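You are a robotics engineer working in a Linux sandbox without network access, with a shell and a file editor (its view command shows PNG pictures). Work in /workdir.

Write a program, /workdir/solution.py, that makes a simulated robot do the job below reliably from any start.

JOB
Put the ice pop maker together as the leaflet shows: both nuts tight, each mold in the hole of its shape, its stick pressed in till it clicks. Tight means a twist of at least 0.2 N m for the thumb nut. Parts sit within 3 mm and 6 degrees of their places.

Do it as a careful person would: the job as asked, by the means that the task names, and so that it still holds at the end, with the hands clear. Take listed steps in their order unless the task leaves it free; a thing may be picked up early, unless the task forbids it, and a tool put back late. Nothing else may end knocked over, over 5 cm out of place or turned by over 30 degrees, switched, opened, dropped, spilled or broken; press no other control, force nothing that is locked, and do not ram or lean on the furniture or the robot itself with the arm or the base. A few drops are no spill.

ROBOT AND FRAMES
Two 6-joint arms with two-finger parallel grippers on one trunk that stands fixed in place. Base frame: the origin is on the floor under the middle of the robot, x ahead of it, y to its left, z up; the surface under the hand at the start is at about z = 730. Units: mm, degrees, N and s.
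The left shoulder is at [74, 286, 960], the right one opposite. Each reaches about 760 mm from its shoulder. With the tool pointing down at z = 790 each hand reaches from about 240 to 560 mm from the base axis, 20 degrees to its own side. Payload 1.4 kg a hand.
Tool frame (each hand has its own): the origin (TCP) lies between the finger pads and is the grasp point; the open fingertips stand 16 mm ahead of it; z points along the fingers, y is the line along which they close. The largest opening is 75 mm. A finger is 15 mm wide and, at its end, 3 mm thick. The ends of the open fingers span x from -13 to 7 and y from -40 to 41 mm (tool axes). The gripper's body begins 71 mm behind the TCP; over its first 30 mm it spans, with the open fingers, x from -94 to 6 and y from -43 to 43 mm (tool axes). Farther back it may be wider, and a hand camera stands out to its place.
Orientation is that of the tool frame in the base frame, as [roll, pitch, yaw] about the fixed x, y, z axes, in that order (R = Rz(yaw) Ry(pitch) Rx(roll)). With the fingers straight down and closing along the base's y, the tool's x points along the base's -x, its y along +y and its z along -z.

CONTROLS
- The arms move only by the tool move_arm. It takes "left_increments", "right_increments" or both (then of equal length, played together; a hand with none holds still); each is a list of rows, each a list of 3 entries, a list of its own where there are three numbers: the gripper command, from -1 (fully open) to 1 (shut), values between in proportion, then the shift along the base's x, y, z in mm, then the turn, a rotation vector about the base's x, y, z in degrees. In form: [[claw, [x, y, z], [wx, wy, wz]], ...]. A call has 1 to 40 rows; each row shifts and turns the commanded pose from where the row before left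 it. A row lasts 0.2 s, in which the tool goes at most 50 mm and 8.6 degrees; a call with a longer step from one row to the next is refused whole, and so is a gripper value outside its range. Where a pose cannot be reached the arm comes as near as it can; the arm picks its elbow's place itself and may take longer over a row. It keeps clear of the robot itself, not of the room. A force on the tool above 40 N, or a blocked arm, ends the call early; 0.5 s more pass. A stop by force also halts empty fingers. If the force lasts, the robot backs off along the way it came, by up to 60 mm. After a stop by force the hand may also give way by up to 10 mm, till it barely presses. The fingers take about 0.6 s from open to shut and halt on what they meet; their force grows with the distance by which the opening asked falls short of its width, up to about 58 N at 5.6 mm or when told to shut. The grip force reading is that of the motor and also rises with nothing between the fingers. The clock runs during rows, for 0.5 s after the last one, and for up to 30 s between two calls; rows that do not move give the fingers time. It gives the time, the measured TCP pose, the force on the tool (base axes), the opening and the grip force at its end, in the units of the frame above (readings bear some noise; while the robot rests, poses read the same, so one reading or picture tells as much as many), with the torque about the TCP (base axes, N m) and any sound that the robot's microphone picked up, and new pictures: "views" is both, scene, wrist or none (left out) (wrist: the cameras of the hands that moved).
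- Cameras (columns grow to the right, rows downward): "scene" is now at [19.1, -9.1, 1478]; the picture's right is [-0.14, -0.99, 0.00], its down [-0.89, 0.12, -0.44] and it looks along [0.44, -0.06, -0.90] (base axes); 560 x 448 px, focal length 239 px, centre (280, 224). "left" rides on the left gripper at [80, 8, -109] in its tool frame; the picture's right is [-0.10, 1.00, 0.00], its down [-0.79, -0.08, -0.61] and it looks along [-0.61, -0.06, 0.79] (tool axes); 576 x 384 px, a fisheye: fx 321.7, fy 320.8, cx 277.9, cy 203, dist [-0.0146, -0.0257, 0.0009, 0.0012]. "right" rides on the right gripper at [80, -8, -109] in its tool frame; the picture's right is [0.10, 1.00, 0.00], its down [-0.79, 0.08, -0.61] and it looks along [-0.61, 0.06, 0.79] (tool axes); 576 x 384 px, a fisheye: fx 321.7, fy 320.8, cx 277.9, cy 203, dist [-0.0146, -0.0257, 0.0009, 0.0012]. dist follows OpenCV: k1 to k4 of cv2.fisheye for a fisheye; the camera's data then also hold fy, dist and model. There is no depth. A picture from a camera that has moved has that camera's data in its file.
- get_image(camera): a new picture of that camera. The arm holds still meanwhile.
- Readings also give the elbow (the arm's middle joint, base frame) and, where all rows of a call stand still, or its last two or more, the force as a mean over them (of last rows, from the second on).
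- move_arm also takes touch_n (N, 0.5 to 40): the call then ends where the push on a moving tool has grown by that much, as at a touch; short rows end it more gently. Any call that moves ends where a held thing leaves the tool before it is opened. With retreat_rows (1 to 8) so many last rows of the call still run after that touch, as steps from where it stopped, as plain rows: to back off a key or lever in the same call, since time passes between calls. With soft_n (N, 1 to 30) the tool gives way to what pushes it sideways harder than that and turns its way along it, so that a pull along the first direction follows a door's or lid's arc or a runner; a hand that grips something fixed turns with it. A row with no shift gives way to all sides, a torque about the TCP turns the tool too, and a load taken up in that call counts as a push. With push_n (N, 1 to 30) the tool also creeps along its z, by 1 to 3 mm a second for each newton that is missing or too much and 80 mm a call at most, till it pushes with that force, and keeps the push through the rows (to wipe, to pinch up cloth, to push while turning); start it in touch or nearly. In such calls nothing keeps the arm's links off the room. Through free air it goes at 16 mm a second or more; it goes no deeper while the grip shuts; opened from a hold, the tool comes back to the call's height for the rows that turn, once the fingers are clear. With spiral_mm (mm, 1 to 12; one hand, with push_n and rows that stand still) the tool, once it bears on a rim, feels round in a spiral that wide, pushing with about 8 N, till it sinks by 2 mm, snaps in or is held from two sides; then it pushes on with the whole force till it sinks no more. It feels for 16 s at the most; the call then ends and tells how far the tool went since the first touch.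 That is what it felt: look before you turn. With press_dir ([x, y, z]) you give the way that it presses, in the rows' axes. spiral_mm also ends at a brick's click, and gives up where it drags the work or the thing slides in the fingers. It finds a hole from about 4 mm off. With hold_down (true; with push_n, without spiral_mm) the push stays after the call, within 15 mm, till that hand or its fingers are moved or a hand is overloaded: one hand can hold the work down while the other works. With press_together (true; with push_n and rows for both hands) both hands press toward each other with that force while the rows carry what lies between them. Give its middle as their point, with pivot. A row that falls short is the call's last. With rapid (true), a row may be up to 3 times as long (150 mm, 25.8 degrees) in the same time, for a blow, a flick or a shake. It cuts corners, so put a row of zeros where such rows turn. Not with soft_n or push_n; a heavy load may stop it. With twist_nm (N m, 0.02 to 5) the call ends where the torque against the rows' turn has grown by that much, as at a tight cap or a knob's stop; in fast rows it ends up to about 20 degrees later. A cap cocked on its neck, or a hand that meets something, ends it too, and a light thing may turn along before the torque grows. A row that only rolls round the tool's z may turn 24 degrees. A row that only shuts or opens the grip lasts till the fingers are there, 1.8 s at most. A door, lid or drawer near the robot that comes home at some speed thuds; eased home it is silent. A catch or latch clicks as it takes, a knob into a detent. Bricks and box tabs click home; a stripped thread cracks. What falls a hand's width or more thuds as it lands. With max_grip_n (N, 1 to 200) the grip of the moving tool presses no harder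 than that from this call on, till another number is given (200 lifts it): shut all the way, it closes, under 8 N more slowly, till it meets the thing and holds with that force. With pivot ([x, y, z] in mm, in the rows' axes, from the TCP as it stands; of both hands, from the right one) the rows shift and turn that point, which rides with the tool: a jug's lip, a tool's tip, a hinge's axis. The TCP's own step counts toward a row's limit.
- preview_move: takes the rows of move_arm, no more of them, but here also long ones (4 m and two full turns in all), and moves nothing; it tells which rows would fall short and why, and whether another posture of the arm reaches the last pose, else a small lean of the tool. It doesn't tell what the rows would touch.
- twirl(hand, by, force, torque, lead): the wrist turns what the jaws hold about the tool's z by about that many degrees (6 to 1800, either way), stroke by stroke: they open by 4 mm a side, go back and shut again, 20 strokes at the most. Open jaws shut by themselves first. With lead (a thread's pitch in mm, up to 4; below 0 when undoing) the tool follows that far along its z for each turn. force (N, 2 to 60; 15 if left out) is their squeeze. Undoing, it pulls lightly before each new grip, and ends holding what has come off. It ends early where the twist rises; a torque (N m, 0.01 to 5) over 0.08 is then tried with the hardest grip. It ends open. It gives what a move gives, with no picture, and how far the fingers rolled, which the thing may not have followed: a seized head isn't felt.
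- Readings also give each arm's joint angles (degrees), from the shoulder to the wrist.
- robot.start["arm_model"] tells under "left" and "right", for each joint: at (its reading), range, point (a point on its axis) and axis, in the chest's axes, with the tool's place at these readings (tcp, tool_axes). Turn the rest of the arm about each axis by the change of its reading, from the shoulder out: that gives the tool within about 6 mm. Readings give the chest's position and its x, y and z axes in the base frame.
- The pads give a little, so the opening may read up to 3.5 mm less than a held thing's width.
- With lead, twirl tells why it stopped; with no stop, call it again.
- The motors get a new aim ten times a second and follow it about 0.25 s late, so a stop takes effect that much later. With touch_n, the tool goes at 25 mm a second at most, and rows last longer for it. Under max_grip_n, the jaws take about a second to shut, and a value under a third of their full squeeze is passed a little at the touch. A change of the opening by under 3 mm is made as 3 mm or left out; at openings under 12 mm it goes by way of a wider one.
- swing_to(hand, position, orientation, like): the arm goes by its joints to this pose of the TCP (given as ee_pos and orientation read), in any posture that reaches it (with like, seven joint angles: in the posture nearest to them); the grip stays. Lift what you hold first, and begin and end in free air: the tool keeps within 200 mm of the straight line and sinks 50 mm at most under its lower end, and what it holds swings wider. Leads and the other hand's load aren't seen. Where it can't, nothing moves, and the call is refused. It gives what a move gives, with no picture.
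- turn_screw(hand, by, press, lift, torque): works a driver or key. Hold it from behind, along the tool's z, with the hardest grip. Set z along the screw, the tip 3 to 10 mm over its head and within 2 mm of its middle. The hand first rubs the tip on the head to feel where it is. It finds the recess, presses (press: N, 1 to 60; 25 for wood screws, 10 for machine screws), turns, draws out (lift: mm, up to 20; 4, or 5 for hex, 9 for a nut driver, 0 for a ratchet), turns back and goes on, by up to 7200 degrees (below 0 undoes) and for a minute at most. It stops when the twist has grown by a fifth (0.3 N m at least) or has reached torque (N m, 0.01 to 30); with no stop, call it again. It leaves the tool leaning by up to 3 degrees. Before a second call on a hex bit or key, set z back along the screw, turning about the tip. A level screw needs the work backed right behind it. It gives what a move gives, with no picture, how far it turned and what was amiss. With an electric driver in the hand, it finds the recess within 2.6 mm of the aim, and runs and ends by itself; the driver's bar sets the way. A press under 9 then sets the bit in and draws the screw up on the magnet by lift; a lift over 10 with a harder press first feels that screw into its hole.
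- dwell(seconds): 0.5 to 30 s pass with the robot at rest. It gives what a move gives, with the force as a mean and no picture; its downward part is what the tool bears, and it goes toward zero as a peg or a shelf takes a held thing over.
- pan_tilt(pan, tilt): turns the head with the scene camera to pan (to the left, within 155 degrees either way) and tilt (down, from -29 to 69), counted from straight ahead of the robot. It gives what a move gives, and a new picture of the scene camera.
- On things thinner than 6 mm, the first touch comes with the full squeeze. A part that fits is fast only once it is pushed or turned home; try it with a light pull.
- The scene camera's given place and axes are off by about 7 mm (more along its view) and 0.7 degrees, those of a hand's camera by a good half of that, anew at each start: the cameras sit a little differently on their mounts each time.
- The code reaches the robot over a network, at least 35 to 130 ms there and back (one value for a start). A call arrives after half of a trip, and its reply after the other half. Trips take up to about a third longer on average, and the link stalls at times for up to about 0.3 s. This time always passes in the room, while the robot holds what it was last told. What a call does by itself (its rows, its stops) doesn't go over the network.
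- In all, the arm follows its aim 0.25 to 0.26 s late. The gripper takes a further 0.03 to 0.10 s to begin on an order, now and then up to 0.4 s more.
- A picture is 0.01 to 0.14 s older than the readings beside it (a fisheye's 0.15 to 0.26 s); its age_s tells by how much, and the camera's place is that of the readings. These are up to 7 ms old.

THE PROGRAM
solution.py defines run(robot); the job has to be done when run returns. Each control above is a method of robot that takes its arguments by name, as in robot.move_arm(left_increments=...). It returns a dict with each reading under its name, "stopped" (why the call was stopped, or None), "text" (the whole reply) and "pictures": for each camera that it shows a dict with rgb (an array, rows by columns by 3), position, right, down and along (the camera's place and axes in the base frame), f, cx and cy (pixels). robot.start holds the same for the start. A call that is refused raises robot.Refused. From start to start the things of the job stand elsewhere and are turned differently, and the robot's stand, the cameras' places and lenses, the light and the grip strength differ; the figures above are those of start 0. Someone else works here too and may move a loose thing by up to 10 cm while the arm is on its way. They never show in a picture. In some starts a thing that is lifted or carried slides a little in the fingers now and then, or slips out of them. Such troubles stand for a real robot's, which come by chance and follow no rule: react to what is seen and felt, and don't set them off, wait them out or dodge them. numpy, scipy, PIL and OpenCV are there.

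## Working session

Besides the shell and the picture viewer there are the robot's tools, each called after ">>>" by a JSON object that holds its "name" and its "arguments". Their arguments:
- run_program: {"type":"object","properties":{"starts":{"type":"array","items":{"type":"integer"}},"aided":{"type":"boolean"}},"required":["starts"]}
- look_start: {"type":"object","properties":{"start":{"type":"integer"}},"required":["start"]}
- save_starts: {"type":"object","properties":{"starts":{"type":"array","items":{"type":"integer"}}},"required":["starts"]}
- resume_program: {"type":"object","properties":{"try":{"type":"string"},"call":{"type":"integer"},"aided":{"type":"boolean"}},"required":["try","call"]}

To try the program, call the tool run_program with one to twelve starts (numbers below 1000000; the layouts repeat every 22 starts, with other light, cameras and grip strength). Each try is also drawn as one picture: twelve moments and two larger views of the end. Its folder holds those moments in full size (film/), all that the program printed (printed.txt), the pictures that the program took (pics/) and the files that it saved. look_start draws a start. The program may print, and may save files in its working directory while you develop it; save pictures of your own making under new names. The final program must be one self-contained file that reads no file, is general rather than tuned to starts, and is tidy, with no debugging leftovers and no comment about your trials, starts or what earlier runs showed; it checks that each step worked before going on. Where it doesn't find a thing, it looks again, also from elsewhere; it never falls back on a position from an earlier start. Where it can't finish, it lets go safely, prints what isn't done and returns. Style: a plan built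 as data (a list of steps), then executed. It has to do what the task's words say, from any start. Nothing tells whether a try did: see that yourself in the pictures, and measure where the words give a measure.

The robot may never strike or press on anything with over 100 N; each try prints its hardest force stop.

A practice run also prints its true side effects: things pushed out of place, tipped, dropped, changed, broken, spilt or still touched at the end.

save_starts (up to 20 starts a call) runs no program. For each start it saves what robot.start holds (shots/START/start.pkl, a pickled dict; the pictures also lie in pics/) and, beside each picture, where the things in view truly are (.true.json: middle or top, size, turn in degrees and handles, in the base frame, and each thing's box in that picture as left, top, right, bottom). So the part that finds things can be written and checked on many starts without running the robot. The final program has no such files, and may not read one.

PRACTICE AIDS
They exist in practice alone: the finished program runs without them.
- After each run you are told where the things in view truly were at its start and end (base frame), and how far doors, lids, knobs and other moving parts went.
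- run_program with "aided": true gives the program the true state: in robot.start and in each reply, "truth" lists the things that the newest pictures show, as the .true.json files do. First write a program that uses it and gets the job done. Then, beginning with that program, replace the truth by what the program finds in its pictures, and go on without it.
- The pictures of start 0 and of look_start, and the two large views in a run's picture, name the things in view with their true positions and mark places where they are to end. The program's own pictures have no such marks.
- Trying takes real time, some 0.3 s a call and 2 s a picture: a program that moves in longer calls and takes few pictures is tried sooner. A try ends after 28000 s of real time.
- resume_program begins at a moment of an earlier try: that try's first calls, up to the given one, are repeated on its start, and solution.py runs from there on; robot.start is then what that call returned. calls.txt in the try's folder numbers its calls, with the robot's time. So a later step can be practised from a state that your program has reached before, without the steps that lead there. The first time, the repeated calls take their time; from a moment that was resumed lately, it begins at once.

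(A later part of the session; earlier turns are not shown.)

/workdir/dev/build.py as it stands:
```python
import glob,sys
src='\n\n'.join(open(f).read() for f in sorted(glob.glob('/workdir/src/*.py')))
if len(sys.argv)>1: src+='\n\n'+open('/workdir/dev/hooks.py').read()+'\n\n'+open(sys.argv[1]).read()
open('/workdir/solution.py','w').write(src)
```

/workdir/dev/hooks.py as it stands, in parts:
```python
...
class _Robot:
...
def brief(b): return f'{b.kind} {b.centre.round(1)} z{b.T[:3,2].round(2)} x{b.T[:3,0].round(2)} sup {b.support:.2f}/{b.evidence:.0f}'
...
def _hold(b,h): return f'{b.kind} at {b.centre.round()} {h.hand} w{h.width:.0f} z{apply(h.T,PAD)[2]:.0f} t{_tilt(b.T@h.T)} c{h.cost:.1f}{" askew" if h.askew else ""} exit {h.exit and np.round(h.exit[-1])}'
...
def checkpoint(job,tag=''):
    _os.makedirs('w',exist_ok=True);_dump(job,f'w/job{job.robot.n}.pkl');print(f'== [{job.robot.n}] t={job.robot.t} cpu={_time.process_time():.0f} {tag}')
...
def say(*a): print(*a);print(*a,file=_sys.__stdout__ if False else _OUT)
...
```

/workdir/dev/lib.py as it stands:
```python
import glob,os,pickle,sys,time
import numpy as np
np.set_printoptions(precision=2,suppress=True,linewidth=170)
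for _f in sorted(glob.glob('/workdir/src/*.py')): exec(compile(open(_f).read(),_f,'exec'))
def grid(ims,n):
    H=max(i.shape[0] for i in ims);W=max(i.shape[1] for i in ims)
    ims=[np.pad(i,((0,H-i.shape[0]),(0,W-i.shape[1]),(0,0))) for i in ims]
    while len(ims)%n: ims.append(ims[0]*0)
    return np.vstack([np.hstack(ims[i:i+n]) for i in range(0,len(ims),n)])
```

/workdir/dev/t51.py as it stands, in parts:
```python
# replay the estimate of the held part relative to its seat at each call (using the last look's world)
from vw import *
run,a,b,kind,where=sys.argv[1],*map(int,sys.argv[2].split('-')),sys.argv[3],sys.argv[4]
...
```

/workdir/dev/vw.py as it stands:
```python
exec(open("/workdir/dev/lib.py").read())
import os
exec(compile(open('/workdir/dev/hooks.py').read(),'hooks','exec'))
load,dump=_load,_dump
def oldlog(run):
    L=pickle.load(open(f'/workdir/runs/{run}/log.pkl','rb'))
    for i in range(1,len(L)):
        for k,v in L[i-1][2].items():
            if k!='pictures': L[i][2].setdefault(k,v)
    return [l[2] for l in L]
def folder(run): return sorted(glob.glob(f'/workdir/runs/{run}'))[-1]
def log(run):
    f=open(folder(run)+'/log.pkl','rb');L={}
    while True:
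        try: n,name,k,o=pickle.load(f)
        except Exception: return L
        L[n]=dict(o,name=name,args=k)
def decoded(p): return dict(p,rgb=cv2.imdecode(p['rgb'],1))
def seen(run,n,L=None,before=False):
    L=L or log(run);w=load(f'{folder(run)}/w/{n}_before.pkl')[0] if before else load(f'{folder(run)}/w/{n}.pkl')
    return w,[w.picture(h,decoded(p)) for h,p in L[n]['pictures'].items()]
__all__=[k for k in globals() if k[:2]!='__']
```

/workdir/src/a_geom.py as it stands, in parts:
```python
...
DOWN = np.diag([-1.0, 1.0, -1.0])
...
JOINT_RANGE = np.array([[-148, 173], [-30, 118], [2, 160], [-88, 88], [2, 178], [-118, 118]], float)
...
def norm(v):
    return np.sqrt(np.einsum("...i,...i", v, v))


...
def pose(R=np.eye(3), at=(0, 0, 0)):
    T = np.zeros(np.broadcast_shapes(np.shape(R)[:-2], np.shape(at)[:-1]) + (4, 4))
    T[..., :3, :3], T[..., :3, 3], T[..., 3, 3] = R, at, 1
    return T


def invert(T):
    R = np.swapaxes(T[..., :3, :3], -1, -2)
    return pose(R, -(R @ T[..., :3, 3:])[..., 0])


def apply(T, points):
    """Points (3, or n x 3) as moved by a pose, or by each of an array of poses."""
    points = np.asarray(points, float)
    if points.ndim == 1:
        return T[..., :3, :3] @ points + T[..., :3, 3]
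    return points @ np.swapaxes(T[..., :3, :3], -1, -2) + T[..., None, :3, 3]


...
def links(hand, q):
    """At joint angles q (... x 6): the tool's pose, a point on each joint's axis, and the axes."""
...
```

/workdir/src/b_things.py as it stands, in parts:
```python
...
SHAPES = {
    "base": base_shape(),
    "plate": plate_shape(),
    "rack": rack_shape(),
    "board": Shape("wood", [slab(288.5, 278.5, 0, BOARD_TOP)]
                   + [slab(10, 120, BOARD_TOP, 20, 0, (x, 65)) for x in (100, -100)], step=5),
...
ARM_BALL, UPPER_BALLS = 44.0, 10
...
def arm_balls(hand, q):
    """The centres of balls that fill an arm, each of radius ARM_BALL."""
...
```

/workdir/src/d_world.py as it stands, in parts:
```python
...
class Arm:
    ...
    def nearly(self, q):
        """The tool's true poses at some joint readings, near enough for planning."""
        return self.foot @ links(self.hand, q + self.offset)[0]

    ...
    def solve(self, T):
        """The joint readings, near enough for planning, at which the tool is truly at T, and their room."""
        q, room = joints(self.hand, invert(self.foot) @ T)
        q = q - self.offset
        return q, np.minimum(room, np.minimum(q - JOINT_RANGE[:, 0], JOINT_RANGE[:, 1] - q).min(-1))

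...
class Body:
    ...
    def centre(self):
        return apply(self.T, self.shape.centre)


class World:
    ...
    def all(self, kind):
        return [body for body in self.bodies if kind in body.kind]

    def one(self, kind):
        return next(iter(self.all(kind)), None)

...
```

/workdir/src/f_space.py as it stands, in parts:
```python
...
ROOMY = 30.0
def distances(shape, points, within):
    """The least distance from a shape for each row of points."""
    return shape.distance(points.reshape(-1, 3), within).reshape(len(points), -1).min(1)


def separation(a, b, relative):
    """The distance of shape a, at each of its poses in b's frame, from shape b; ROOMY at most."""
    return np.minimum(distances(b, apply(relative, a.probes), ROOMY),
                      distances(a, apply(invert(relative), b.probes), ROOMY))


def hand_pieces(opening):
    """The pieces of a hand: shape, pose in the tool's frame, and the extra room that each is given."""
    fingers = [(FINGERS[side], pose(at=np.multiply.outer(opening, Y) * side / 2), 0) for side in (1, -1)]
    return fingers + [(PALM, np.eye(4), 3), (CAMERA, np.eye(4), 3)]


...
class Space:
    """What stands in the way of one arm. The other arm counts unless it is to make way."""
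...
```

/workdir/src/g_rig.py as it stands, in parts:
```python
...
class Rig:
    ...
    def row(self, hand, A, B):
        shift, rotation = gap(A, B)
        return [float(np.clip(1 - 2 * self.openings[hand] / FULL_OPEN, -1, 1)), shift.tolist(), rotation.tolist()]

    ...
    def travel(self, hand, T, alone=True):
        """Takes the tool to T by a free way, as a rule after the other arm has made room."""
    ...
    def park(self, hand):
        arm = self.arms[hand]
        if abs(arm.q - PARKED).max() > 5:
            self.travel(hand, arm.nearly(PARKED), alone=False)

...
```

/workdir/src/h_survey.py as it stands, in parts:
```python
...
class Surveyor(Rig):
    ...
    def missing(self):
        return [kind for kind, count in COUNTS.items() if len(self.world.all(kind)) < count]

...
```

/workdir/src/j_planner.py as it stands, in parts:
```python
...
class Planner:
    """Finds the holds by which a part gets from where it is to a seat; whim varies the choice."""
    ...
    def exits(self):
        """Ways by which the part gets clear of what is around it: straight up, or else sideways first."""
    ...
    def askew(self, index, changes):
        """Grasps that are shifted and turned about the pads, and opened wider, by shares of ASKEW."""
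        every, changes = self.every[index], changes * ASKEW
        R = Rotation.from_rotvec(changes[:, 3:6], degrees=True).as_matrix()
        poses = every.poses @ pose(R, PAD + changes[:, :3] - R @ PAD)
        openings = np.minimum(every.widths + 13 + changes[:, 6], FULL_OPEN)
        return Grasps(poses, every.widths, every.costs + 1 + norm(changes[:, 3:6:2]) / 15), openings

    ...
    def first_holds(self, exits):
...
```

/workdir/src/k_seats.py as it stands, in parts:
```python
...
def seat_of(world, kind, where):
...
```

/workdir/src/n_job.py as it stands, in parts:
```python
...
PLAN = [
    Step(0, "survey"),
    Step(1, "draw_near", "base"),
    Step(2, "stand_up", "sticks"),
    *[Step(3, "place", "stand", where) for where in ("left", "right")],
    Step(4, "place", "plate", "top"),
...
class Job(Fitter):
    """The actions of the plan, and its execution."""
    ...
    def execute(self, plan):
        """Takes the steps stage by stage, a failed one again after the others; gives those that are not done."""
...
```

```bash
cd /workdir; cat src/e_find.py; grep -v ' low \[' runs/021_start21/out.txt | cut -c1-170 | sed -n '10,60p'
```

```text
# ------------------------------------------------------------------ finding things

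CHANCE = np.random.default_rng(0)
VIVID = ("red", "green", "yellow", "blue")
LEANS = {"stick": (0, 104, 116), "mold": (0, 83, 180), "stand": (0, 90), "nut": (0, 90), "plate": (0,)}


def family(kind):
    return kind.split()[-1]


def spun(T, changes, about):
    """Poses that are shifted and turned in the base's axes, each about a point of its own frame."""
    R = Rotation.from_rotvec(changes[:, 3:], degrees=True).as_matrix() @ T[..., :3, :3]
    return pose(R, apply(T, about) + changes[:, :3] - R @ about)


class Sheet:
    """A picture, and what the known things explain of it."""

    def __init__(self, picture, table):
        self.picture = picture
        height, width = picture.cover.shape
        pixels = np.mgrid[0:width:2, 0:height:2].T.reshape(-1, 2) + 0.5
        self.rays, self.size = picture.rays(pixels), (width, height)
        self.depth, self.owner = np.full(len(pixels), FAR), np.full(len(pixels), "", object)
        self.open = picture.shows(np.mgrid[0:width, 0:height].T, 0)
        ground = picture.at_height(pixels, TABLE)
        self.off_table = self.whole(((ground[:, :2] < table[0]) | (ground[:, :2] > table[1])).any(1))
        self.pixel_area = self.whole(norm(ground - picture.T[:3, 3]) / picture.focal[0]) ** 2
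        smooth = cv2.GaussianBlur(picture.rgb, (0, 0), 0.7)
        above = {colour: feature(colour, smooth) - least for colour, (_, least, _) in COLOURS.items()}
        if picture.name == "scene":
            brown = (self.off_table == 0) & self.open & (smooth[..., 0] > 1.3 * smooth[..., 2])
            above["wood"] -= np.median(above["wood"][brown]) + 0.022 if brown.any() else 0
        self.looks = {colour: ramp(above[colour], -drop / 3, drop / 3).astype(np.float32)
                      for colour, (_, _, drop) in COLOURS.items()}
        self.looks["sky"] *= 1 - self.looks["blue"]
        self.looks["wood"] *= 1 - np.maximum(self.looks["yellow"], self.looks["green"])

    def whole(self, coarse):
        coarse = coarse.reshape(self.size[1] // 2, -1).astype(np.float32)
        return cv2.resize(coarse, self.size, interpolation=cv2.INTER_NEAREST)

    def paint(self, shape, T):
        depth = depth_of(shape, T, self.picture.T[:3, 3], self.rays)
        self.owner[depth < self.depth] = shape.colour
        self.depth = np.minimum(self.depth, depth)

    def tune(self, kind):
        """Rates each pixel for a thing of that kind: +1 if it calls for one, -1 if it rules one out."""
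        colour = SHAPES[kind].colour
        hiding = VIVID + ("white",) * (colour == "wood")
        unexplained = {each: self.looks[each] * (1 - cv2.dilate(self.whole(self.owner == each), np.ones((5, 5))))
                       for each in (colour, *hiding)}
        other = np.max([unexplained[each] * (each != colour) for each in unexplained], 0)
        if kind == "stand":
            patches = cv2.connectedComponents((unexplained[colour] * self.open > 0.3).astype(np.uint8))[1]
            areas = np.bincount(patches.ravel(), (self.pixel_area * (1 + 20 * self.off_table)).ravel())
            unexplained[colour] *= areas[patches] < 20000
        elif colour == "white":
            unexplained[colour] *= 1 - self.off_table * (self.whole(self.owner == "") > 0)
        self.rating = (unexplained[colour] - (1 - self.looks[colour]) * (1 - other)) * self.open
        self.layers = np.dstack([self.rating, np.minimum(self.whole(self.depth) + 5, self.picture.cover)])

    def rate(self, points):
        """The rating at points (rows x columns x 3), zero where they are hidden."""
        layers = sample(self.layers, self.picture.pixels(points).clip(-9, 999))
        return layers[..., 0] * (layers[..., 1] > norm(points - self.picture.T[:3, 3].astype(points.dtype)))


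class Finder:
    """Looks in pictures for poses at which a thing covers the pixels of its colour that nothing else explains."""

    def __init__(self, world, pictures, without=()):
        self.world, self.pictures = world, pictures
        self.sheets = [Sheet(picture, world.table) for picture in pictures]
        for body in world.bodies:
            if body not in without:
                self.paint(body)

    def paint(self, body):
        for sheet in self.sheets:
            sheet.paint(body.shape, body.T)

    def tune(self, kind):
        for sheet in self.sheets:
            sheet.tune(kind)

    def score(self, shape, poses, count=120):
        """For each pose, the area that speaks for it less that against it, and all of the area that speaks."""
        skin, normals, area = shape.skin(count)
        poses = poses.astype(np.float32)
        points = skin.astype(np.float32) @ poses[:, :3, :3].transpose(0, 2, 1) + poses[:, None, :3, 3]
        centres = apply(poses, shape.centre)
        total, speaking = np.zeros((2, len(poses)))
        for sheet in self.sheets:
            to_eye = sheet.picture.T[:3, 3] - centres
            i = np.flatnonzero(unit(to_eye) @ sheet.picture.T[:3, 2] < -0.4)
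            if len(i):
                facing = ((unit(to_eye[i])[:, None] @ poses[i, :3, :3])[:, 0] @ normals.T).clip(0)
                rating = sheet.rate(points[i]) * facing
                weight = area * np.minimum(sheet.picture.focal[0] / norm(to_eye[i]), 1) ** 2
                total[i] += weight * rating.sum(1)
                speaking[i] += weight * abs(rating).sum(1)
        sunk = np.maximum(TABLE - 3 - points[..., 2].min(1), 0)
        return total - sunk * speaking / 20, speaking

    def climb(self, shape, poses, spread, count=120, tumble=True):
        """The best pose near any of the given ones, by random steps that grow finer."""
        scores = self.score(shape, poses, count)[0]
        for kept, tries, rounds, scale in ((150, 1, 7, 1.0), (40, 3, 8, 0.7), (10, 10, 8, 0.4), (2, 40, 6, 0.2)):
            best = np.argsort(-scores)[:kept]
            poses, scores = poses[best], scores[best]
            for _ in range(rounds):
                trial = np.repeat(poses, tries, 0)
                steps = CHANCE.normal(size=(len(trial), 6)) * spread * scale * CHANCE.uniform(0.2, 1, (len(trial), 1))
                trial = spun(trial, steps, shape.centre)
                if tumble:
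                    rolls = CHANCE.uniform(0, 180, len(trial)) * (CHANCE.random(len(trial)) < 0.3)
                    trial = trial @ pose(rot(Z, rolls))
                rated = self.score(shape, trial, count)[0].reshape(-1, tries)
                pick = rated.argmax(1) + tries * np.arange(len(poses))
                better = rated.max(1) > scores
                poses[better], scores[better] = trial[pick[better]], rated.max(1)[better]
        T = poses[scores.argmax()]
        total, speaking = self.score(shape, T[None], count)
        return T, total[0], total[0] / max(speaking[0], 1)

    def level(self, kind, around, reach, turns=15):
        """A thing that lies level, within reach of the given pose."""
        self.tune(kind)
        changes = CHANCE.uniform(-1, 1, (1500, 6)) * np.r_[np.broadcast_to(reach, 2), 0, 0, 0, turns]
        shape = SHAPES[kind]
        return self.climb(shape, spun(around, changes, shape.centre), LEVEL * (20, 20, 0, 0, 0, 4), 300, False)

    def spots(self, low, high, count, tried):
        """Points in a box, away from those tried, at which the pictures agree on an unexplained thing."""
        spots = [np.zeros((0, 3))]
        for sheet in self.sheets:
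            pixels = np.argwhere(sheet.rating > 0.6)[:, ::-1]
            if len(pixels):
                pixels = pixels[CHANCE.integers(len(pixels), size=30000 // len(self.sheets))]
                spots.append(sheet.picture.at_height(pixels, CHANCE.uniform(low[2], high[2], len(pixels))))
        spots = np.vstack(spots)
        spots = spots[((spots > low) & (spots < high)).all(1)]
        for point in tried:
            spots = spots[norm(spots - point) > 40]
        if len(spots) < 10:
            return None
        votes = np.array([sheet.rate(spots[None])[0] for sheet in self.sheets])
        votes = np.minimum(votes.clip(0).sum(0), 3) + 1.5 * votes.clip(None, 0).sum(0)
        odds = np.exp(3 * (votes - votes.max()))
        return spots[CHANCE.choice(len(spots), count, p=odds / odds.sum())]

    def judge(self, kind, T):
        """Fits a pose to the edges. Gives the pose, and a merit that is zero unless the thing is there."""
        trial = self.world.add(kind, T, np.array([2, 2, 2, 3, 3, 5.0]))
        self.world.fit(self.pictures, [trial], current=False)
        self.world.remove(trial)
        total, speaking = self.score(trial.shape, trial.T[None], 400)
        coloured = total[0] > max(0.45 * speaking[0], 100)
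        outlined = kind == "stand" and trial.support > 0.52 and trial.evidence > 80 and total[0] > -0.6 * speaking[0]
        new = all(norm(body.centre - trial.centre) > 12 for body in self.world.all(kind))
        there = new and trial.support > 0.45 and trial.evidence > 14 and (coloured or outlined)
        return trial.T, max(total[0], 100) * trial.support * there

    def loose(self, kind, low, high, count=1500):
        """The best pose of a part within a box, standing or lying, and its merit."""
        shape, found, tried = SHAPES[kind], [(None, 0.0)], []
        rolls = {"round stick": (0, 45, 90, 135), "square stick": (0, 90), "plate": (0, 90)}.get(kind, (0,))
        for _ in range(3):
            spots = self.spots(low, high, count, tried)
            if spots is None or any(merit for _, merit in found):
                break
            for lean in LEANS[family(kind)]:
                R = rot(Z, CHANCE.uniform(0, 360, count)) @ rot(Y, lean) @ rot(Z, 90 * CHANCE.integers(2, size=count))
                skin = shape.skin(120)[0][CHANCE.integers(120, size=count)]
                poses = pose(R, spots - (R @ skin[..., None])[..., 0])
                T, _, share = self.climb(shape, poses, np.array([8, 8, 8, 5, 5, 18.0]))
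                tried.append(apply(T, shape.centre))
                if share > 0.3:
                    found += [self.judge(kind, T @ pose(rot(Z, roll))) for roll in rolls]
        return max(found, key=lambda each: each[1])
  [26] adopt -> nut [ 276.6 -503.7  747.3] z[-0.01 -0.05  1.  ] x[-1.   -0.   -0.01] sup 0.87/135 bore 3.2
  [26] adopt -> nut [ 222.7 -309.   745.5] z[-0.98  0.19  0.  ] x[-0.06 -0.29 -0.95] sup 0.78/107 bore 0.0
  [26] adopt -> round stick [ 382.6 -336.6  799.4] z[-0.01  0.    1.  ] x[ 0.03  1.   -0.  ] sup 0.78/398
  [26] adopt -> round stick [ 245.3 -431.6  762.5] z[-0.73  0.49 -0.48] x[-0.39  0.28  0.88] sup 0.84/408
  [26] adopt -> square stick [ 456.1 -412.7  800.1] z[-0.01  0.    1.  ] x[-0.02 -1.    0.  ] sup 0.81/383
  [26] adopt -> square stick [ 307.6 -335.4  799.5] z[-0.01  0.    1.  ] x[ 0.02  1.   -0.  ] sup 0.80/358
  [26] adopt -> flat stick [ 457.3 -337.8  799.9] z[-0.01 -0.    1.  ] x[0.01 1.   0.  ] sup 0.78/424
  [26] adopt -> flat stick [ 373.1 -454.4  754.9] z[ 0.94 -0.25 -0.22] x[0.25 0.97 0.01] sup 0.73/314
== [26] t=58.6 cpu=31 draw near base #0
  [26] drag [-60.   0.   0.]
  [26] pinch base at [ 441. -120.  748.] left w21 z32 t0 c0.4 exit None
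  [35] pinch -> opening 20.5
  [41] drag -> base [ 400.3 -116.2  747.6] z[ 0. -0.  1.] x[-0.06  1.    0.  ] sup 0.92/292
== [41] t=116.7 cpu=32 stand up sticks #0
== [41] t=116.7 cpu=42 place left stand #0
  [41] pinch stand at [ 379. -506.  782.] right w12 z56 t15 c0.0 exit [ 0.  0. 25.]
  [51] pinch -> opening 11.0
  [54] take -> sup 0.79/72 off plan [-1.8 -0.7  0.9 -0.3 -0.8  0. ]
  [54] insert t14
  [60] wiggle [-0.3, -0.4, -0.5]
  [63] insert -> [0.5 1.9 0.1]
  [67] set_in -> [ 0.8 -0.2  0.4] sup 0.80/78
== [67] t=174.2 cpu=45 place right stand #0
  [67] pinch stand at [ 475. -508.  781.] right w12 z56 t15 c0.1 exit [ 0.  0. 25.]
  [75] pinch -> opening 11.2
  [78] take -> sup 0.78/72 off plan [-2.2 -0.3 -0.3 -0.6 -2.5 -0.3]
  [78] insert t12
  [85] insert -> [0.7 3.  0.2]
  [89] set_in -> [0.8 0.1 0. ] sup 0.78/79
== [89] t=210.1 cpu=48 place top plate #0
place top plate, attempt 1: no way is found to bring the plate to its place
== [90] t=213.5 cpu=49 place top plate #1
place top plate, attempt 2: no way is found to bring the plate to its place
== [90] t=213.5 cpu=49 place top plate #2
place top plate, attempt 3: no way is found to bring the plate to its place
== [90] t=213.5 cpu=50 place top plate #3
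  [90] pinch plate at [390. 255. 761.] left w46 z16 t30 c3.0 exit [ 0.  0. 75.]
  [99] pinch -> opening 47.5
  [104] take -> sup 0.82/485 off plan [ 0.1 -0.1  1.  -0.3 -0.1 -0.2]
  [104] insert t30
  [115] insert -> [ 0.8 -1.   0.1]
  [119] set_in -> [ 0.3 -0.6  0.3] sup 0.80/481
== [119] t=262.6 cpu=52 screw right nut #0
  [119] pinch nut at [ 277. -504.  747.] right w25 z11 t3 c0.3 exit [ 0.  0. 25.]
  [128] pinch -> opening 25.5
  [131] take -> sup 0.71/31 off plan [ 0.2  0.5 -0.7  0.2 -3.3  0. ]
  [131] insert t3
  [137] wiggle [0.0, 0.7, 2.5]
  [146] wiggle [-0.5, 0.0, 2.6]
  [156] wiggle [-0.5, -0.3, 1.7]
  [157] insert -> [1.1 0.8 0.1]
```

```bash
cd /workdir/dev; ls ../runs/021_start21/w | grep job; cat > t53.py <<'E'
from vw import *
import vw
job=load(sys.argv[1]);w=job.world
nut=[b for b in w.all('nut') if not b.home][-1] if len(sys.argv)<3 else min(w.all('nut'),key=lambda b:norm(b.centre[:2]-eval(sys.argv[2])))
print(brief(nut))
for rng in ((-30,160),(-50,165),(-80,173)):
    JOINT_RANGE[1,0],JOINT_RANGE[2,1]=rng
    p=Planner(w,nut);ex=list(p.exits())[:1]
    hs=p.first_holds(ex)
    print(rng,len(hs))
    for h in sorted(hs,key=lambda h:h.cost)[:4]:
        T=nut.T@(h.askew[0] if h.askew else h.T);print('  ',_hold(nut,h),w.arms[h.hand].solve(T)[0].round())
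    leg=Planner(w,nut).leg(seat_of(w,'nut','left'));print('  leg',leg and (leg.cost,leg.to))
E
sed -i 's/^from vw import \*/from vw import *\nfrom vw import _hold/' t53.py; python3 t53.py $(ls ../runs/021_start21/w/job2[0-9][0-9].pkl | head -1); python3 t53.py ../runs/021_start0/w/job$(grep -m1 'screw left nut' ../runs/021_start0/out.txt | sed 's/== \[\([0-9]*\).*/\1/').pkl; grep -v ' low \[' ../runs/021_start0/out.txt | sed -n '/screw right nut #0/,/far round mold/p' | cut -c1-150
```

```text
job0.pkl
job119.pkl
job226.pkl
job227.pkl
job26.pkl
job41.pkl
job67.pkl
job89.pkl
job90.pkl
nut [ 223.2 -308.9  743.9] z[-0.98  0.19 -0.  ] x[-0.05 -0.28 -0.96] sup 0.00/0
(-30, 160) 0
  leg None
(-50, 165) 0
  leg None
(-80, 173) 0
  leg None
nut [ 245.9 -294.3  747.6] z[ 0.04 -0.01  1.  ] x[ 0.46 -0.89 -0.03] sup 0.00/0
(-30, 160) 5
   nut at [ 246. -294.  748.] left w25 z11 t44 c4.3 askew exit [ 0.  0. 25.] [74. 71. 50. 20. 91. -4.]
   nut at [ 246. -294.  748.] left w25 z14 t44 c4.4 askew exit [ 0.  0. 25.] [74. 71. 48. 22. 91. -5.]
   nut at [ 246. -294.  748.] left w25 z14 t45 c5.3 askew exit [ 0.  0. 25.] [ 74.  70.  50.  20.  87. -26.]
   nut at [ 246. -294.  748.] right w25 z14 t16 c7.8 askew exit [ 0.  0. 25.] [-33.  15. 155.  13.  73.  69.]
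  leg (np.float64(8.974015181685829), 'shelf')
(-50, 165) 7
   nut at [ 246. -294.  748.] right w25 z11 t16 c5.4 askew exit [ 0.  0. 25.] [-37.  14. 159.   6.  70.  63.]
   nut at [ 246. -294.  748.] right w25 z14 t30 c5.7 askew exit [ 0.  0. 25.] [-17.   5. 159.  15.  62. -97.]
   nut at [ 246. -294.  748.] right w25 z14 t15 c6.1 askew exit [ 0.  0. 25.] [ 28.  11. 158.  10. 101. -73.]
   nut at [ 246. -294.  748.] right w25 z14 t16 c6.3 askew exit [ 0.  0. 25.] [-39.  16. 157.   8.  67.  64.]
  leg (np.float64(7.364984498908477), 'shelf')
(-80, 173) 8
   nut at [ 246. -294.  748.] right w25 z11 t2 c3.3 askew exit [ 0.  0. 25.] [-26.   5. 165.   0.  79.  70.]
   nut at [ 246. -294.  748.] right w25 z11 t16 c3.4 askew exit [ 0.  0. 25.] [-36.  11. 162.   1.  70.  57.]
   nut at [ 246. -294.  748.] left w25 z11 t44 c3.7 askew exit [ 0.  0. 25.] [74. 72. 45. 24. 91. -6.]
   nut at [ 246. -294.  748.] right w25 z14 t15 c4.1 askew exit [ 0.  0. 25.] [  1.  -2. 163.   9. 105.  89.]
  leg (np.float64(6.346334268330541), 'shelf')
== [104] t=212.1 cpu=56 screw right nut #0
  [104] pinch nut at [ 252. -451.  747.] right w25 z11 t1 c0.3 exit [ 0.  0. 25.]
  [113] pinch -> opening 25.8
  [116] take -> sup 0.72/32 off plan [-1.1 -0.1 -1.1 -0.7 -4.3  0. ]
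  [116] insert t4
  [122] wiggle [1.7, -0.3, 0.0]
  [124] insert -> [ 0.6 -1.1  0.2]
  [166] stopped: stopped in row 21 (right hand): the torque grew by the amount asked; the commanded pose is now the measured one
  [168] tighten sweep 59
  [178] tighten -> True
== [181] t=427.3 cpu=76 screw left nut #0
  [181] pinch nut at [ 246. -294.  748.] left w25 z11 t45 c5.1 askew exit [ 0.  0. 25.]
screw left nut, attempt 1: the left hand does not get to the nut
== [192] t=467.2 cpu=94 screw left nut #1
  [192] pinch nut at [ 246. -295.  747.] left w25 z11 t43 c6.2 askew exit [ 0.  0. 25.]
screw left nut, attempt 2: the left hand does not get to the nut
== [202] t=494.6 cpu=109 screw left nut #2
  [202] pinch nut at [ 246. -296.  747.] left w25 z11 t43 c5.7 askew exit [ 0.  0. 25.]
screw left nut, attempt 3: the left hand does not get to the nut
== [212] t=524.7 cpu=125 screw left nut #3
  [212] pinch nut at [ 247. -296.  747.] left w25 z14 t43 c5.4 askew exit [ 0.  0. 25.]
  [222] pinch -> opening 25.4
  [225] take -> sup 0.83/36 off plan [ 1.7 -0.3  3.2 -2.4 -8.4  0.6]
  [225] put_down nut [405. 363. 738.] [0. 0. 1.]
  [234] put_down -> nut [406.6 360.4 747.3] z[ 0.02 -0.02  1.  ] x[ 0.68 -0.73 -0.03] sup 0.79/48
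  [234] pinch nut at [407. 360. 747.] left w25 z11 t2 c0.5 exit [ 0.  0. 25.]
  [242] pinch -> opening 25.2
  [245] take -> sup 0.72/29 off plan [-1.4 -0.1  0.8  0.2 -1.1  0. ]
  [245] insert t3
  [251] insert -> [0.7 1.  0.4]
  [300] stopped: stopped in row 20 (left hand): the torque grew by the amount asked; the commanded pose is now the measured one
  [302] tighten sweep 58
  [313] tighten -> True
== [316] t=756.3 cpu=144 place far round mold #0
```

```bash
cd /workdir; cat > dev/x22.py <<'E'
@guarded
def run(robot):
    job=Job(_Robot(robot));job.execute(PLAN[:1]);checkpoint(job,'surveyed');w=job.world
    say(job.missing())
    hand='right';arm=job.arms[hand]
    job.park('left');job.travel(hand,pose(DOWN,(330,-300,960)))
    rng=np.random.default_rng(int(w.one('rack').T[0,3]*100))
    q=rng.uniform((-70,-50,150,-60,40,-115),(70,30,174,70,140,115),(40000,6));T=links(hand,q)[0]
    ok=(T[:,2,3]>735)&(T[:,2,3]<900)&(T[:,2,2]<-.5)&((q[:,2]>157)|(q[:,1]<-27));q,T=q[ok][:1500],T[ok][:1500]
    sp=Space(w,hand,[b for b in w.bodies if b.kind!='platform'],alone=True);sp.floor=600
    room=sp.room(arm.nearly(q),34.);ok=room>-8;q,T,room=q[ok],T[ok],room[ok];out=[]
    for k in range(min(60,len(q))):
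        r=robot.preview_move(right_increments=[job.row(hand,job.aims[hand],T[k])])
        out.append((q[k],room[k],r['text'] if isinstance(r,dict) else r))
    _pickle.dump(out,open('prev.pkl','wb'))
E
python3 dev/build.py dev/x22.py
```

```text
(no output)
```

>>> {"name": "run_program", "arguments": {"starts": [12,13,16,17,18,19,20], "aided": true}}

```text
start 12: the program ran to its end; ended at 97 s after 87 calls; force stops 0; side effects: none; picture: runs/026_start12/film.png
truly, at the start (base frame, mm): freezer base middle [440.0, -165.0, 747.0], turned -90.0 degrees; end stand middle [390.0, -550.0, 782.0], turned -90.0 degrees; end stand middle [485.0, -550.0, 782.0], turned -90.0 degrees; mold plate middle [390.0, 210.0, 761.0], turned 0.0 degrees; round mold middle [300.0, 100.0, 782.0], turned 0.0 degrees; round mold middle [300.0, 38.0, 782.0], turned 0.0 degrees; square mold middle [390.0, 100.0, 782.0], turned 0.0 degrees; square mold middle [390.0, 38.0, 782.0], turned 0.0 degrees; flat mold middle [480.0, 100.0, 782.0], turned 0.0 degrees; flat mold middle [480.0, 38.0, 782.0], turned 0.0 degrees; thumb nut middle [315.0, -520.0, 747.0], turned -90.0 degrees; thumb nut middle [275.0, -580.0, 747.0], turned -90.0 degrees; round pop stick middle [390.0, -380.0, 800.0], turned -90.0 degrees; round pop stick middle [231.0, -511.0, 754.0], turned -170.0 degrees; square pop stick middle [465.0, -455.0, 800.0], turned -90.0 degrees; square pop stick middle [315.0, -380.0, 800.0], turned -90.0 degrees
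truly, at the end (base frame, mm): freezer base middle [440.0, -165.0, 747.0], turned -90.0 degrees; end stand middle [390.0, -550.0, 782.0], turned -90.0 degrees; end stand middle [485.0, -550.0, 782.0], turned -90.0 degrees; mold plate middle [390.0, 210.0, 761.0], turned 0.0 degrees; round mold middle [300.0, 100.0, 782.0], turned 0.0 degrees; round mold middle [300.0, 38.0, 782.0], turned 0.0 degrees; square mold middle [390.0, 100.0, 782.0], turned 0.0 degrees; square mold middle [390.0, 38.0, 782.0], turned 0.0 degrees; flat mold middle [480.0, 100.0, 782.0], turned 0.0 degrees; flat mold middle [480.0, 38.0, 782.0], turned 0.0 degrees; thumb nut middle [315.0, -520.0, 747.0], turned -90.0 degrees; thumb nut middle [275.0, -580.0, 747.0], turned -90.0 degrees; round pop stick middle [390.0, -380.0, 800.0], turned -90.0 degrees; round pop stick middle [231.0, -511.0, 754.0], turned -170.0 degrees; square pop stick middle [465.0, -455.0, 800.0], turned -90.0 degrees; square pop stick middle [315.0, -380.0, 800.0], turned -90.0 degrees
[]

start 13: the program ran to its end; ended at 96 s after 87 calls; force stops 0; side effects: none; picture: runs/026_start13/film.png
truly, at the start (base frame, mm): freezer base middle [540.0, -65.0, 747.0], turned -90.0 degrees; end stand middle [490.0, -450.0, 782.0], turned -90.0 degrees; end stand middle [585.0, -450.0, 782.0], turned -90.0 degrees; mold plate middle [487.0, 313.0, 761.0], turned 0.0 degrees; round mold middle [398.0, 202.0, 782.0], turned 0.0 degrees; round mold middle [423.0, 130.0, 782.0], turned -105.0 degrees; square mold middle [488.0, 203.0, 782.0], turned 0.0 degrees; square mold middle [488.0, 141.0, 782.0], turned 0.0 degrees; flat mold middle [578.0, 203.0, 782.0], turned 0.0 degrees; flat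 mold middle [578.0, 141.0, 782.0], turned 0.0 degrees; thumb nut middle [376.0, -408.0, 747.0], turned -139.0 degrees; thumb nut middle [427.0, -479.0, 747.0], turned 95.0 degrees; round pop stick middle [490.0, -280.0, 800.0], turned -90.0 degrees; round pop stick middle [294.0, -244.0, 754.0], turned -166.0 degrees; square pop stick middle [565.0, -355.0, 800.0], turned -90.0 degrees; square pop stick middle [315.0, -313.0, 753.0], turned 154.0 degrees
truly, at the end (base frame, mm): freezer base middle [540.0, -65.0, 747.0], turned -90.0 degrees; end stand middle [490.0, -450.0, 782.0], turned -90.0 degrees; mold plate middle [487.0, 313.0, 761.0], turned 0.0 degrees; round mold middle [398.0, 202.0, 782.0], turned 0.0 degrees; round mold middle [423.0, 130.0, 782.0], turned -105.0 degrees; square mold middle [488.0, 203.0, 782.0], turned 0.0 degrees; square mold middle [488.0, 141.0, 782.0], turned 0.0 degrees; flat mold middle [578.0, 203.0, 782.0], turned 0.0 degrees; flat mold middle [578.0, 141.0, 782.0], turned 0.0 degrees; thumb nut middle [376.0, -408.0, 747.0], turned -139.0 degrees; thumb nut middle [427.0, -479.0, 747.0], turned 95.0 degrees; round pop stick middle [490.0, -280.0, 800.0], turned -90.0 degrees; round pop stick middle [294.0, -244.0, 754.0], turned -166.0 degrees; square pop stick middle [565.0, -355.0, 800.0], turned -90.0 degrees; square pop stick middle [315.0, -313.0, 753.0], turned 154.0 degrees; flat pop stick middle [565.0, -280.0, 800.0], turned -90.0 degrees
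[]

start 16: the program ran to its end; ended at 120 s after 95 calls; force stops 0; side effects: none; picture: runs/026_start16/film.png
truly, at the start (base frame, mm): freezer base middle [540.0, -165.0, 747.0], turned -90.0 degrees; end stand middle [490.0, -550.0, 782.0], turned -90.0 degrees; end stand middle [585.0, -550.0, 782.0], turned -90.0 degrees; mold plate middle [490.0, 210.0, 761.0], turned 0.0 degrees; round mold middle [400.0, 100.0, 782.0], turned 0.0 degrees; round mold middle [400.0, 38.0, 782.0], turned 0.0 degrees; square mold middle [490.0, 100.0, 782.0], turned 0.0 degrees; square mold middle [490.0, 38.0, 782.0], turned 0.0 degrees; flat mold middle [580.0, 100.0, 782.0], turned 0.0 degrees; flat mold middle [580.0, 38.0, 782.0], turned 0.0 degrees; thumb nut middle [360.0, -550.0, 747.0], turned 152.0 degrees; thumb nut middle [419.0, -582.0, 747.0], turned 50.0 degrees; round pop stick middle [490.0, -380.0, 800.0], turned -90.0 degrees; round pop stick middle [415.0, -455.0, 800.0], turned -90.0 degrees; square pop stick middle [561.0, -499.0, 760.0], turned -39.0 degrees; square pop stick middle [358.0, -388.0, 760.0], turned -113.0 degrees
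truly, at the end (base frame, mm): freezer base middle [540.0, -165.0, 747.0], turned -90.0 degrees; end stand middle [490.0, -550.0, 782.0], turned -90.0 degrees; end stand middle [585.0, -550.0, 782.0], turned -90.0 degrees; mold plate middle [490.0, 210.0, 761.0], turned 0.0 degrees; round mold middle [400.0, 100.0, 782.0], turned 0.0 degrees; round mold middle [400.0, 38.0, 782.0], turned 0.0 degrees; square mold middle [490.0, 100.0, 782.0], turned 0.0 degrees; square mold middle [490.0, 38.0, 782.0], turned 0.0 degrees; flat mold middle [580.0, 100.0, 782.0], turned 0.0 degrees; flat mold middle [580.0, 38.0, 782.0], turned 0.0 degrees; thumb nut middle [360.0, -550.0, 747.0], turned 152.0 degrees; thumb nut middle [419.0, -582.0, 747.0], turned 50.0 degrees; round pop stick middle [490.0, -380.0, 800.0], turned -90.0 degrees; round pop stick middle [415.0, -455.0, 800.0], turned -90.0 degrees; square pop stick middle [561.0, -499.0, 760.0], turned -39.0 degrees; square pop stick middle [358.0, -388.0, 760.0], turned -113.0 degrees
[]

start 17: the program ran to its end; ended at 101 s after 87 calls; force stops 0; side effects: none; picture: runs/026_start17/film.png
truly, at the start (base frame, mm): freezer base middle [390.0, -15.0, 747.0], turned -90.0 degrees; end stand middle [340.0, -400.0, 782.0], turned -90.0 degrees; end stand middle [435.0, -400.0, 782.0], turned -90.0 degrees; mold plate middle [340.0, 360.0, 761.0], turned 0.0 degrees; round mold middle [250.0, 250.0, 782.0], turned 0.0 degrees; round mold middle [206.0, 182.0, 782.0], turned 32.0 degrees; square mold middle [340.0, 250.0, 782.0], turned 0.0 degrees; square mold middle [340.0, 188.0, 782.0], turned 0.0 degrees; flat mold middle [430.0, 250.0, 782.0], turned 0.0 degrees; flat mold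 middle [430.0, 188.0, 782.0], turned 0.0 degrees; thumb nut middle [186.0, -394.0, 744.0], turned 47.0 degrees; thumb nut middle [256.0, -417.0, 747.0], turned -141.0 degrees; round pop stick middle [340.0, -230.0, 800.0], turned -90.0 degrees; round pop stick middle [205.0, -284.0, 762.0], turned 77.0 degrees; square pop stick middle [409.0, -348.0, 760.0], turned -35.0 degrees; square pop stick middle [199.0, -210.0, 761.0], turned -151.0 degrees
truly, at the end (base frame, mm): freezer base middle [390.0, -15.0, 747.0], turned -90.0 degrees; end stand middle [340.0, -400.0, 782.0], turned -90.0 degrees; end stand middle [435.0, -400.0, 782.0], turned -90.0 degrees; mold plate middle [340.0, 360.0, 761.0], turned 0.0 degrees; round mold middle [250.0, 250.0, 782.0], turned 0.0 degrees; round mold middle [206.0, 182.0, 782.0], turned 32.0 degrees; square mold middle [340.0, 250.0, 782.0], turned 0.0 degrees; square mold middle [340.0, 188.0, 782.0], turned 0.0 degrees; flat mold middle [430.0, 250.0, 782.0], turned 0.0 degrees; flat mold middle [430.0, 188.0, 782.0], turned 0.0 degrees; thumb nut middle [186.0, -394.0, 744.0], turned 47.0 degrees; thumb nut middle [256.0, -417.0, 747.0], turned -141.0 degrees; round pop stick middle [340.0, -230.0, 800.0], turned -90.0 degrees; round pop stick middle [205.0, -284.0, 762.0], turned 77.0 degrees; square pop stick middle [409.0, -348.0, 760.0], turned -35.0 degrees; square pop stick middle [199.0, -210.0, 761.0], turned -151.0 degrees
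[]

start 18: the program ran to its end; ended at 99 s after 87 calls; force stops 0; side effects: none; picture: runs/026_start18/film.png
truly, at the start (base frame, mm): freezer base middle [440.0, -15.0, 747.0], turned -90.0 degrees; end stand middle [390.0, -400.0, 782.0], turned -90.0 degrees; end stand middle [485.0, -400.0, 782.0], turned -90.0 degrees; mold plate middle [390.0, 360.0, 761.0], turned 0.0 degrees; round mold middle [300.0, 250.0, 782.0], turned 0.0 degrees; round mold middle [331.0, 176.0, 782.0], turned -91.0 degrees; square mold middle [390.0, 250.0, 782.0], turned 0.0 degrees; square mold middle [390.0, 188.0, 782.0], turned 0.0 degrees; flat mold middle [480.0, 250.0, 782.0], turned 0.0 degrees; flat mold middle [480.0, 188.0, 782.0], turned 0.0 degrees; thumb nut middle [315.0, -370.0, 747.0], turned -90.0 degrees; thumb nut middle [324.0, -421.0, 747.0], turned 177.0 degrees; round pop stick middle [246.0, -223.0, 762.0], turned -119.0 degrees; round pop stick middle [272.0, -290.0, 799.0], turned -131.0 degrees; square pop stick middle [465.0, -305.0, 800.0], turned -90.0 degrees; square pop stick middle [257.0, -374.0, 760.0], turned -83.0 degrees
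truly, at the end (base frame, mm): freezer base middle [440.0, -15.0, 747.0], turned -90.0 degrees; end stand middle [390.0, -400.0, 782.0], turned -90.0 degrees; end stand middle [485.0, -400.0, 782.0], turned -90.0 degrees; mold plate middle [390.0, 360.0, 761.0], turned 0.0 degrees; round mold middle [300.0, 250.0, 782.0], turned 0.0 degrees; round mold middle [331.0, 176.0, 782.0], turned -91.0 degrees; square mold middle [390.0, 250.0, 782.0], turned 0.0 degrees; square mold middle [390.0, 188.0, 782.0], turned 0.0 degrees; flat mold middle [480.0, 250.0, 782.0], turned 0.0 degrees; flat mold middle [480.0, 188.0, 782.0], turned 0.0 degrees; thumb nut middle [315.0, -370.0, 747.0], turned -90.0 degrees; thumb nut middle [324.0, -421.0, 747.0], turned 177.0 degrees; round pop stick middle [246.0, -223.0, 762.0], turned -119.0 degrees; round pop stick middle [272.0, -290.0, 799.0], turned -131.0 degrees; square pop stick middle [465.0, -305.0, 800.0], turned -90.0 degrees; square pop stick middle [257.0, -374.0, 760.0], turned -83.0 degrees
[]

start 19: the program ran to its end; ended at 100 s after 87 calls; force stops 0; side effects: none; picture: runs/026_start19/film.png
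truly, at the start (base frame, mm): freezer base middle [540.0, -15.0, 747.0], turned -90.0 degrees; end stand middle [490.0, -400.0, 782.0], turned -90.0 degrees; end stand middle [585.0, -400.0, 782.0], turned -90.0 degrees; mold plate middle [490.0, 360.0, 761.0], turned 0.0 degrees; round mold middle [400.0, 250.0, 782.0], turned 0.0 degrees; round mold middle [362.0, 187.0, 782.0], turned -98.0 degrees; square mold middle [490.0, 250.0, 782.0], turned 0.0 degrees; square mold middle [490.0, 188.0, 782.0], turned 0.0 degrees; flat mold middle [580.0, 250.0, 782.0], turned 0.0 degrees; flat mold middle [580.0, 188.0, 782.0], turned 0.0 degrees; thumb nut middle [422.0, -421.0, 747.0], turned 78.0 degrees; thumb nut middle [334.0, -254.0, 744.0], turned -161.0 degrees; round pop stick middle [490.0, -230.0, 800.0], turned -90.0 degrees; round pop stick middle [445.0, -357.0, 762.0], turned -112.0 degrees; square pop stick middle [565.0, -305.0, 800.0], turned -90.0 degrees; square pop stick middle [360.0, -205.0, 760.0], turned -92.0 degrees
truly, at the end (base frame, mm): freezer base middle [540.0, -15.0, 747.0], turned -90.0 degrees; end stand middle [490.0, -400.0, 782.0], turned -90.0 degrees; end stand middle [585.0, -400.0, 782.0], turned -90.0 degrees; mold plate middle [490.0, 360.0, 761.0], turned 0.0 degrees; round mold middle [400.0, 250.0, 782.0], turned 0.0 degrees; round mold middle [362.0, 187.0, 782.0], turned -98.0 degrees; square mold middle [490.0, 250.0, 782.0], turned 0.0 degrees; square mold middle [490.0, 188.0, 782.0], turned 0.0 degrees; flat mold middle [580.0, 250.0, 782.0], turned 0.0 degrees; flat mold middle [580.0, 188.0, 782.0], turned 0.0 degrees; thumb nut middle [422.0, -421.0, 747.0], turned 78.0 degrees; thumb nut middle [334.0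, -254.0, 744.0], turned -161.0 degrees; round pop stick middle [490.0, -230.0, 800.0], turned -90.0 degrees; round pop stick middle [445.0, -357.0, 762.0], turned -112.0 degrees; square pop stick middle [565.0, -305.0, 800.0], turned -90.0 degrees; square pop stick middle [360.0, -205.0, 760.0], turned -92.0 degrees
[]

start 20: the program ran to its end; ended at 121 s after 95 calls; force stops 0; side effects: none; picture: runs/026_start20/film.png
truly, at the start (base frame, mm): freezer base middle [390.0, -115.0, 747.0], turned -90.0 degrees; end stand middle [340.0, -500.0, 782.0], turned -90.0 degrees; end stand middle [435.0, -500.0, 782.0], turned -90.0 degrees; mold plate middle [340.0, 260.0, 761.0], turned 0.0 degrees; round mold middle [250.0, 150.0, 782.0], turned 0.0 degrees; round mold middle [250.0, 88.0, 782.0], turned 0.0 degrees; square mold middle [340.0, 150.0, 782.0], turned 0.0 degrees; square mold middle [340.0, 88.0, 782.0], turned 0.0 degrees; flat mold middle [430.0, 150.0, 782.0], turned 0.0 degrees; flat mold middle [430.0, 88.0, 782.0], turned 0.0 degrees; thumb nut middle [268.0, -534.0, 747.0], turned -159.0 degrees; thumb nut middle [211.0, -513.0, 747.0], turned 74.0 degrees; round pop stick middle [270.0, -454.0, 762.0], turned 109.0 degrees; round pop stick middle [206.0, -355.0, 762.0], turned 92.0 degrees; square pop stick middle [200.0, -438.0, 760.0], turned -29.0 degrees; square pop stick middle [404.0, -446.0, 760.0], turned 128.0 degrees
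truly, at the end (base frame, mm): freezer base middle [390.0, -115.0, 747.0], turned -90.0 degrees; end stand middle [340.0, -500.0, 782.0], turned -90.0 degrees; end stand middle [435.0, -500.0, 782.0], turned -90.0 degrees; mold plate middle [340.0, 260.0, 761.0], turned 0.0 degrees; round mold middle [250.0, 150.0, 782.0], turned 0.0 degrees; round mold middle [250.0, 88.0, 782.0], turned 0.0 degrees; square mold middle [340.0, 150.0, 782.0], turned 0.0 degrees; square mold middle [340.0, 88.0, 782.0], turned 0.0 degrees; flat mold middle [430.0, 150.0, 782.0], turned 0.0 degrees; flat mold middle [430.0, 88.0, 782.0], turned 0.0 degrees; thumb nut middle [268.0, -534.0, 747.0], turned -159.0 degrees; thumb nut middle [211.0, -513.0, 747.0], turned 74.0 degrees; round pop stick middle [270.0, -454.0, 762.0], turned 109.0 degrees; round pop stick middle [206.0, -355.0, 762.0], turned 92.0 degrees; square pop stick middle [200.0, -438.0, 760.0], turned -29.0 degrees; square pop stick middle [404.0, -446.0, 760.0], turned 128.0 degrees
[]
```

```bash
cd /workdir/dev; python3 - <<'E'
import pickle,glob,numpy as np,re,collections
rows=[r for f in glob.glob('../runs/026_*/prev.pkl') for r in pickle.load(open(f,'rb'))]
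print(len(rows));c=collections.Counter(re.sub(r'-?[\d.]+','#',r[2])[:330] for r in rows)
for k,v in c.most_common(8): print(v,k,'\n')
E
```

```text
420
310 every row is in reach 

80 right hand would fall short: row # (row #: the arm would meet the robot's body; short by # mm and # degrees; no clear posture reaches the last pose from here; it does with the tool turned by [#, #, #] degrees about the base axes) 

22 right hand would fall short: row # (row #: the arm would meet the robot's body; short by # mm and # degrees; no clear posture reaches the last pose from here) 

8 right hand would fall short: row # (row #: the arm would meet the robot's body; short by # mm and # degrees; another posture of the arm reaches the last pose) 
```

```bash
cd /workdir/dev; cat > t54.py <<'E'
from vw import *
rows=[r for f in glob.glob('../runs/026_*/prev.pkl') for r in pickle.load(open(f,'rb'))]
q=np.array([r[0] for r in rows]);room=np.array([r[1] for r in rows]);ok=np.array(['every' in r[2] for r in rows])
for lo,hi in ((-8,0),(0,5),(5,10),(10,15),(15,20),(20,25),(25,31)):
    i=(room>=lo)&(room<hi);print('room',lo,hi,i.sum(),ok[i].mean().round(2))
for lo,hi in ((150,160),(160,164),(164,168),(168,171),(171,175)):
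    i=(q[:,2]>=lo)&(q[:,2]<hi)&(room>12);print('elbow',lo,hi,i.sum(),ok[i].mean().round(2))
for lo,hi in ((-50,-35),(-35,-20),(-20,0),(0,30)):
    i=(q[:,1]>=lo)&(q[:,1]<hi)&(room>12);print('lift',lo,hi,i.sum(),ok[i].mean().round(2))
T=links('right',q)[0]
for k in np.flatnonzero(~ok&(room>12))[:25]: print(q[k].round(),T[k,:3,3].round(),room[k].round(),rows[k][2][85:115])
E
python3 t54.py
```

```text
room -8 0 112 0.37
room 0 5 38 0.39
room 5 10 58 0.81
room 10 15 38 0.89
room 15 20 30 0.97
room 20 25 39 1.0
room 25 31 105 1.0
elbow 150 160 66 0.98
elbow 160 164 57 0.98
elbow 164 168 36 1.0
elbow 168 171 26 0.96
elbow 171 175 10 1.0
lift -50 -35 18 1.0
lift -35 -20 60 0.98
lift -20 0 70 0.97
lift 0 30 47 1.0
[ 25. -27. 157.  34.  70. -63.] [ 208. -209.  842.] 12.0  by 10.0 mm and 5.0 degrees; n
[ 58. -13. 169. -26.  90. -70.] [251. -74. 854.] 16.0  by 7.0 mm and 4.0 degrees; no
[   3.   -9.  161.   18.   82. -109.] [ 264. -307.  794.] 14.0  by 3.0 mm and 2.0 degrees; no
```

```bash
cd /workdir/dev; cat >> t54.py <<'E'
print()
PL=SHAPES['platform'];cols=[];names=[]
balls=arm_balls('right',q)
for name,(piece,local,extra) in zip(('f1','f2','palm','cam'),hand_pieces(75.)):
    cols.append(separation(piece,PL,T@local));names.append(name)
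    cols.append(distances(piece,apply(invert(T@local),balls[:,:UPPER_BALLS]),ARM_BALL+ROOMY)-ARM_BALL);names.append(name+'arm')
cols.append(distances(PL,balls[:,4:],ARM_BALL+ROOMY)-ARM_BALL);names.append('balls')
C=np.array(cols).T
print(names)
for k,n in enumerate(names):
    others=np.delete(C,k,1).min(1)>14
    print(n,'fail',np.sort(C[others&~ok,k]).round()[::-1][:14],'ok',np.sort(C[others&ok,k]).round()[:14])
E
python3 t54.py | tail -10
```

```text
['f1', 'f1arm', 'f2', 'f2arm', 'palm', 'palmarm', 'cam', 'camarm', 'balls']
f1 fail [ 1. -2. -4. -6. -6. -9. -9.] ok [ 1.  1.  3.  4.  5.  6.  6.  7.  8.  9. 10. 11. 13. 13.]
f1arm fail [] ok [22. 26. 30. 30. 30. 30. 30. 30. 30. 30. 30. 30. 30. 30.]
f2 fail [  2.  -3.  -4. -10. -10. -12. -15.] ok [ 4.  4.  4.  5.  6.  6.  7.  7.  8.  8.  8.  9. 10. 10.]
f2arm fail [-4.] ok [30. 30. 30. 30. 30. 30. 30. 30. 30. 30. 30. 30. 30. 30.]
palm fail [] ok [17. 22. 23. 25. 25. 25. 26. 27. 28. 28. 28. 29. 29. 29.]
palmarm fail [] ok [13. 25. 25. 25. 26. 26. 27. 29. 30. 30. 30. 30. 30. 30.]
cam fail [11.  7. -4. -6. -6.] ok [-3. -3. -1.  0.  1.  1.  2.  2.  2.  3.  3.  3.  4.  5.]
camarm fail [7. 7.] ok [-2.  0.  7. 11. 11. 12. 17. 19. 20. 22. 23. 26. 29. 30.]
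balls fail [] ok [-12. -10. -10.  -9.  -7.  -6.  -6.  -5.  -4.  -1.  -0.   0.   0.   0.]
```

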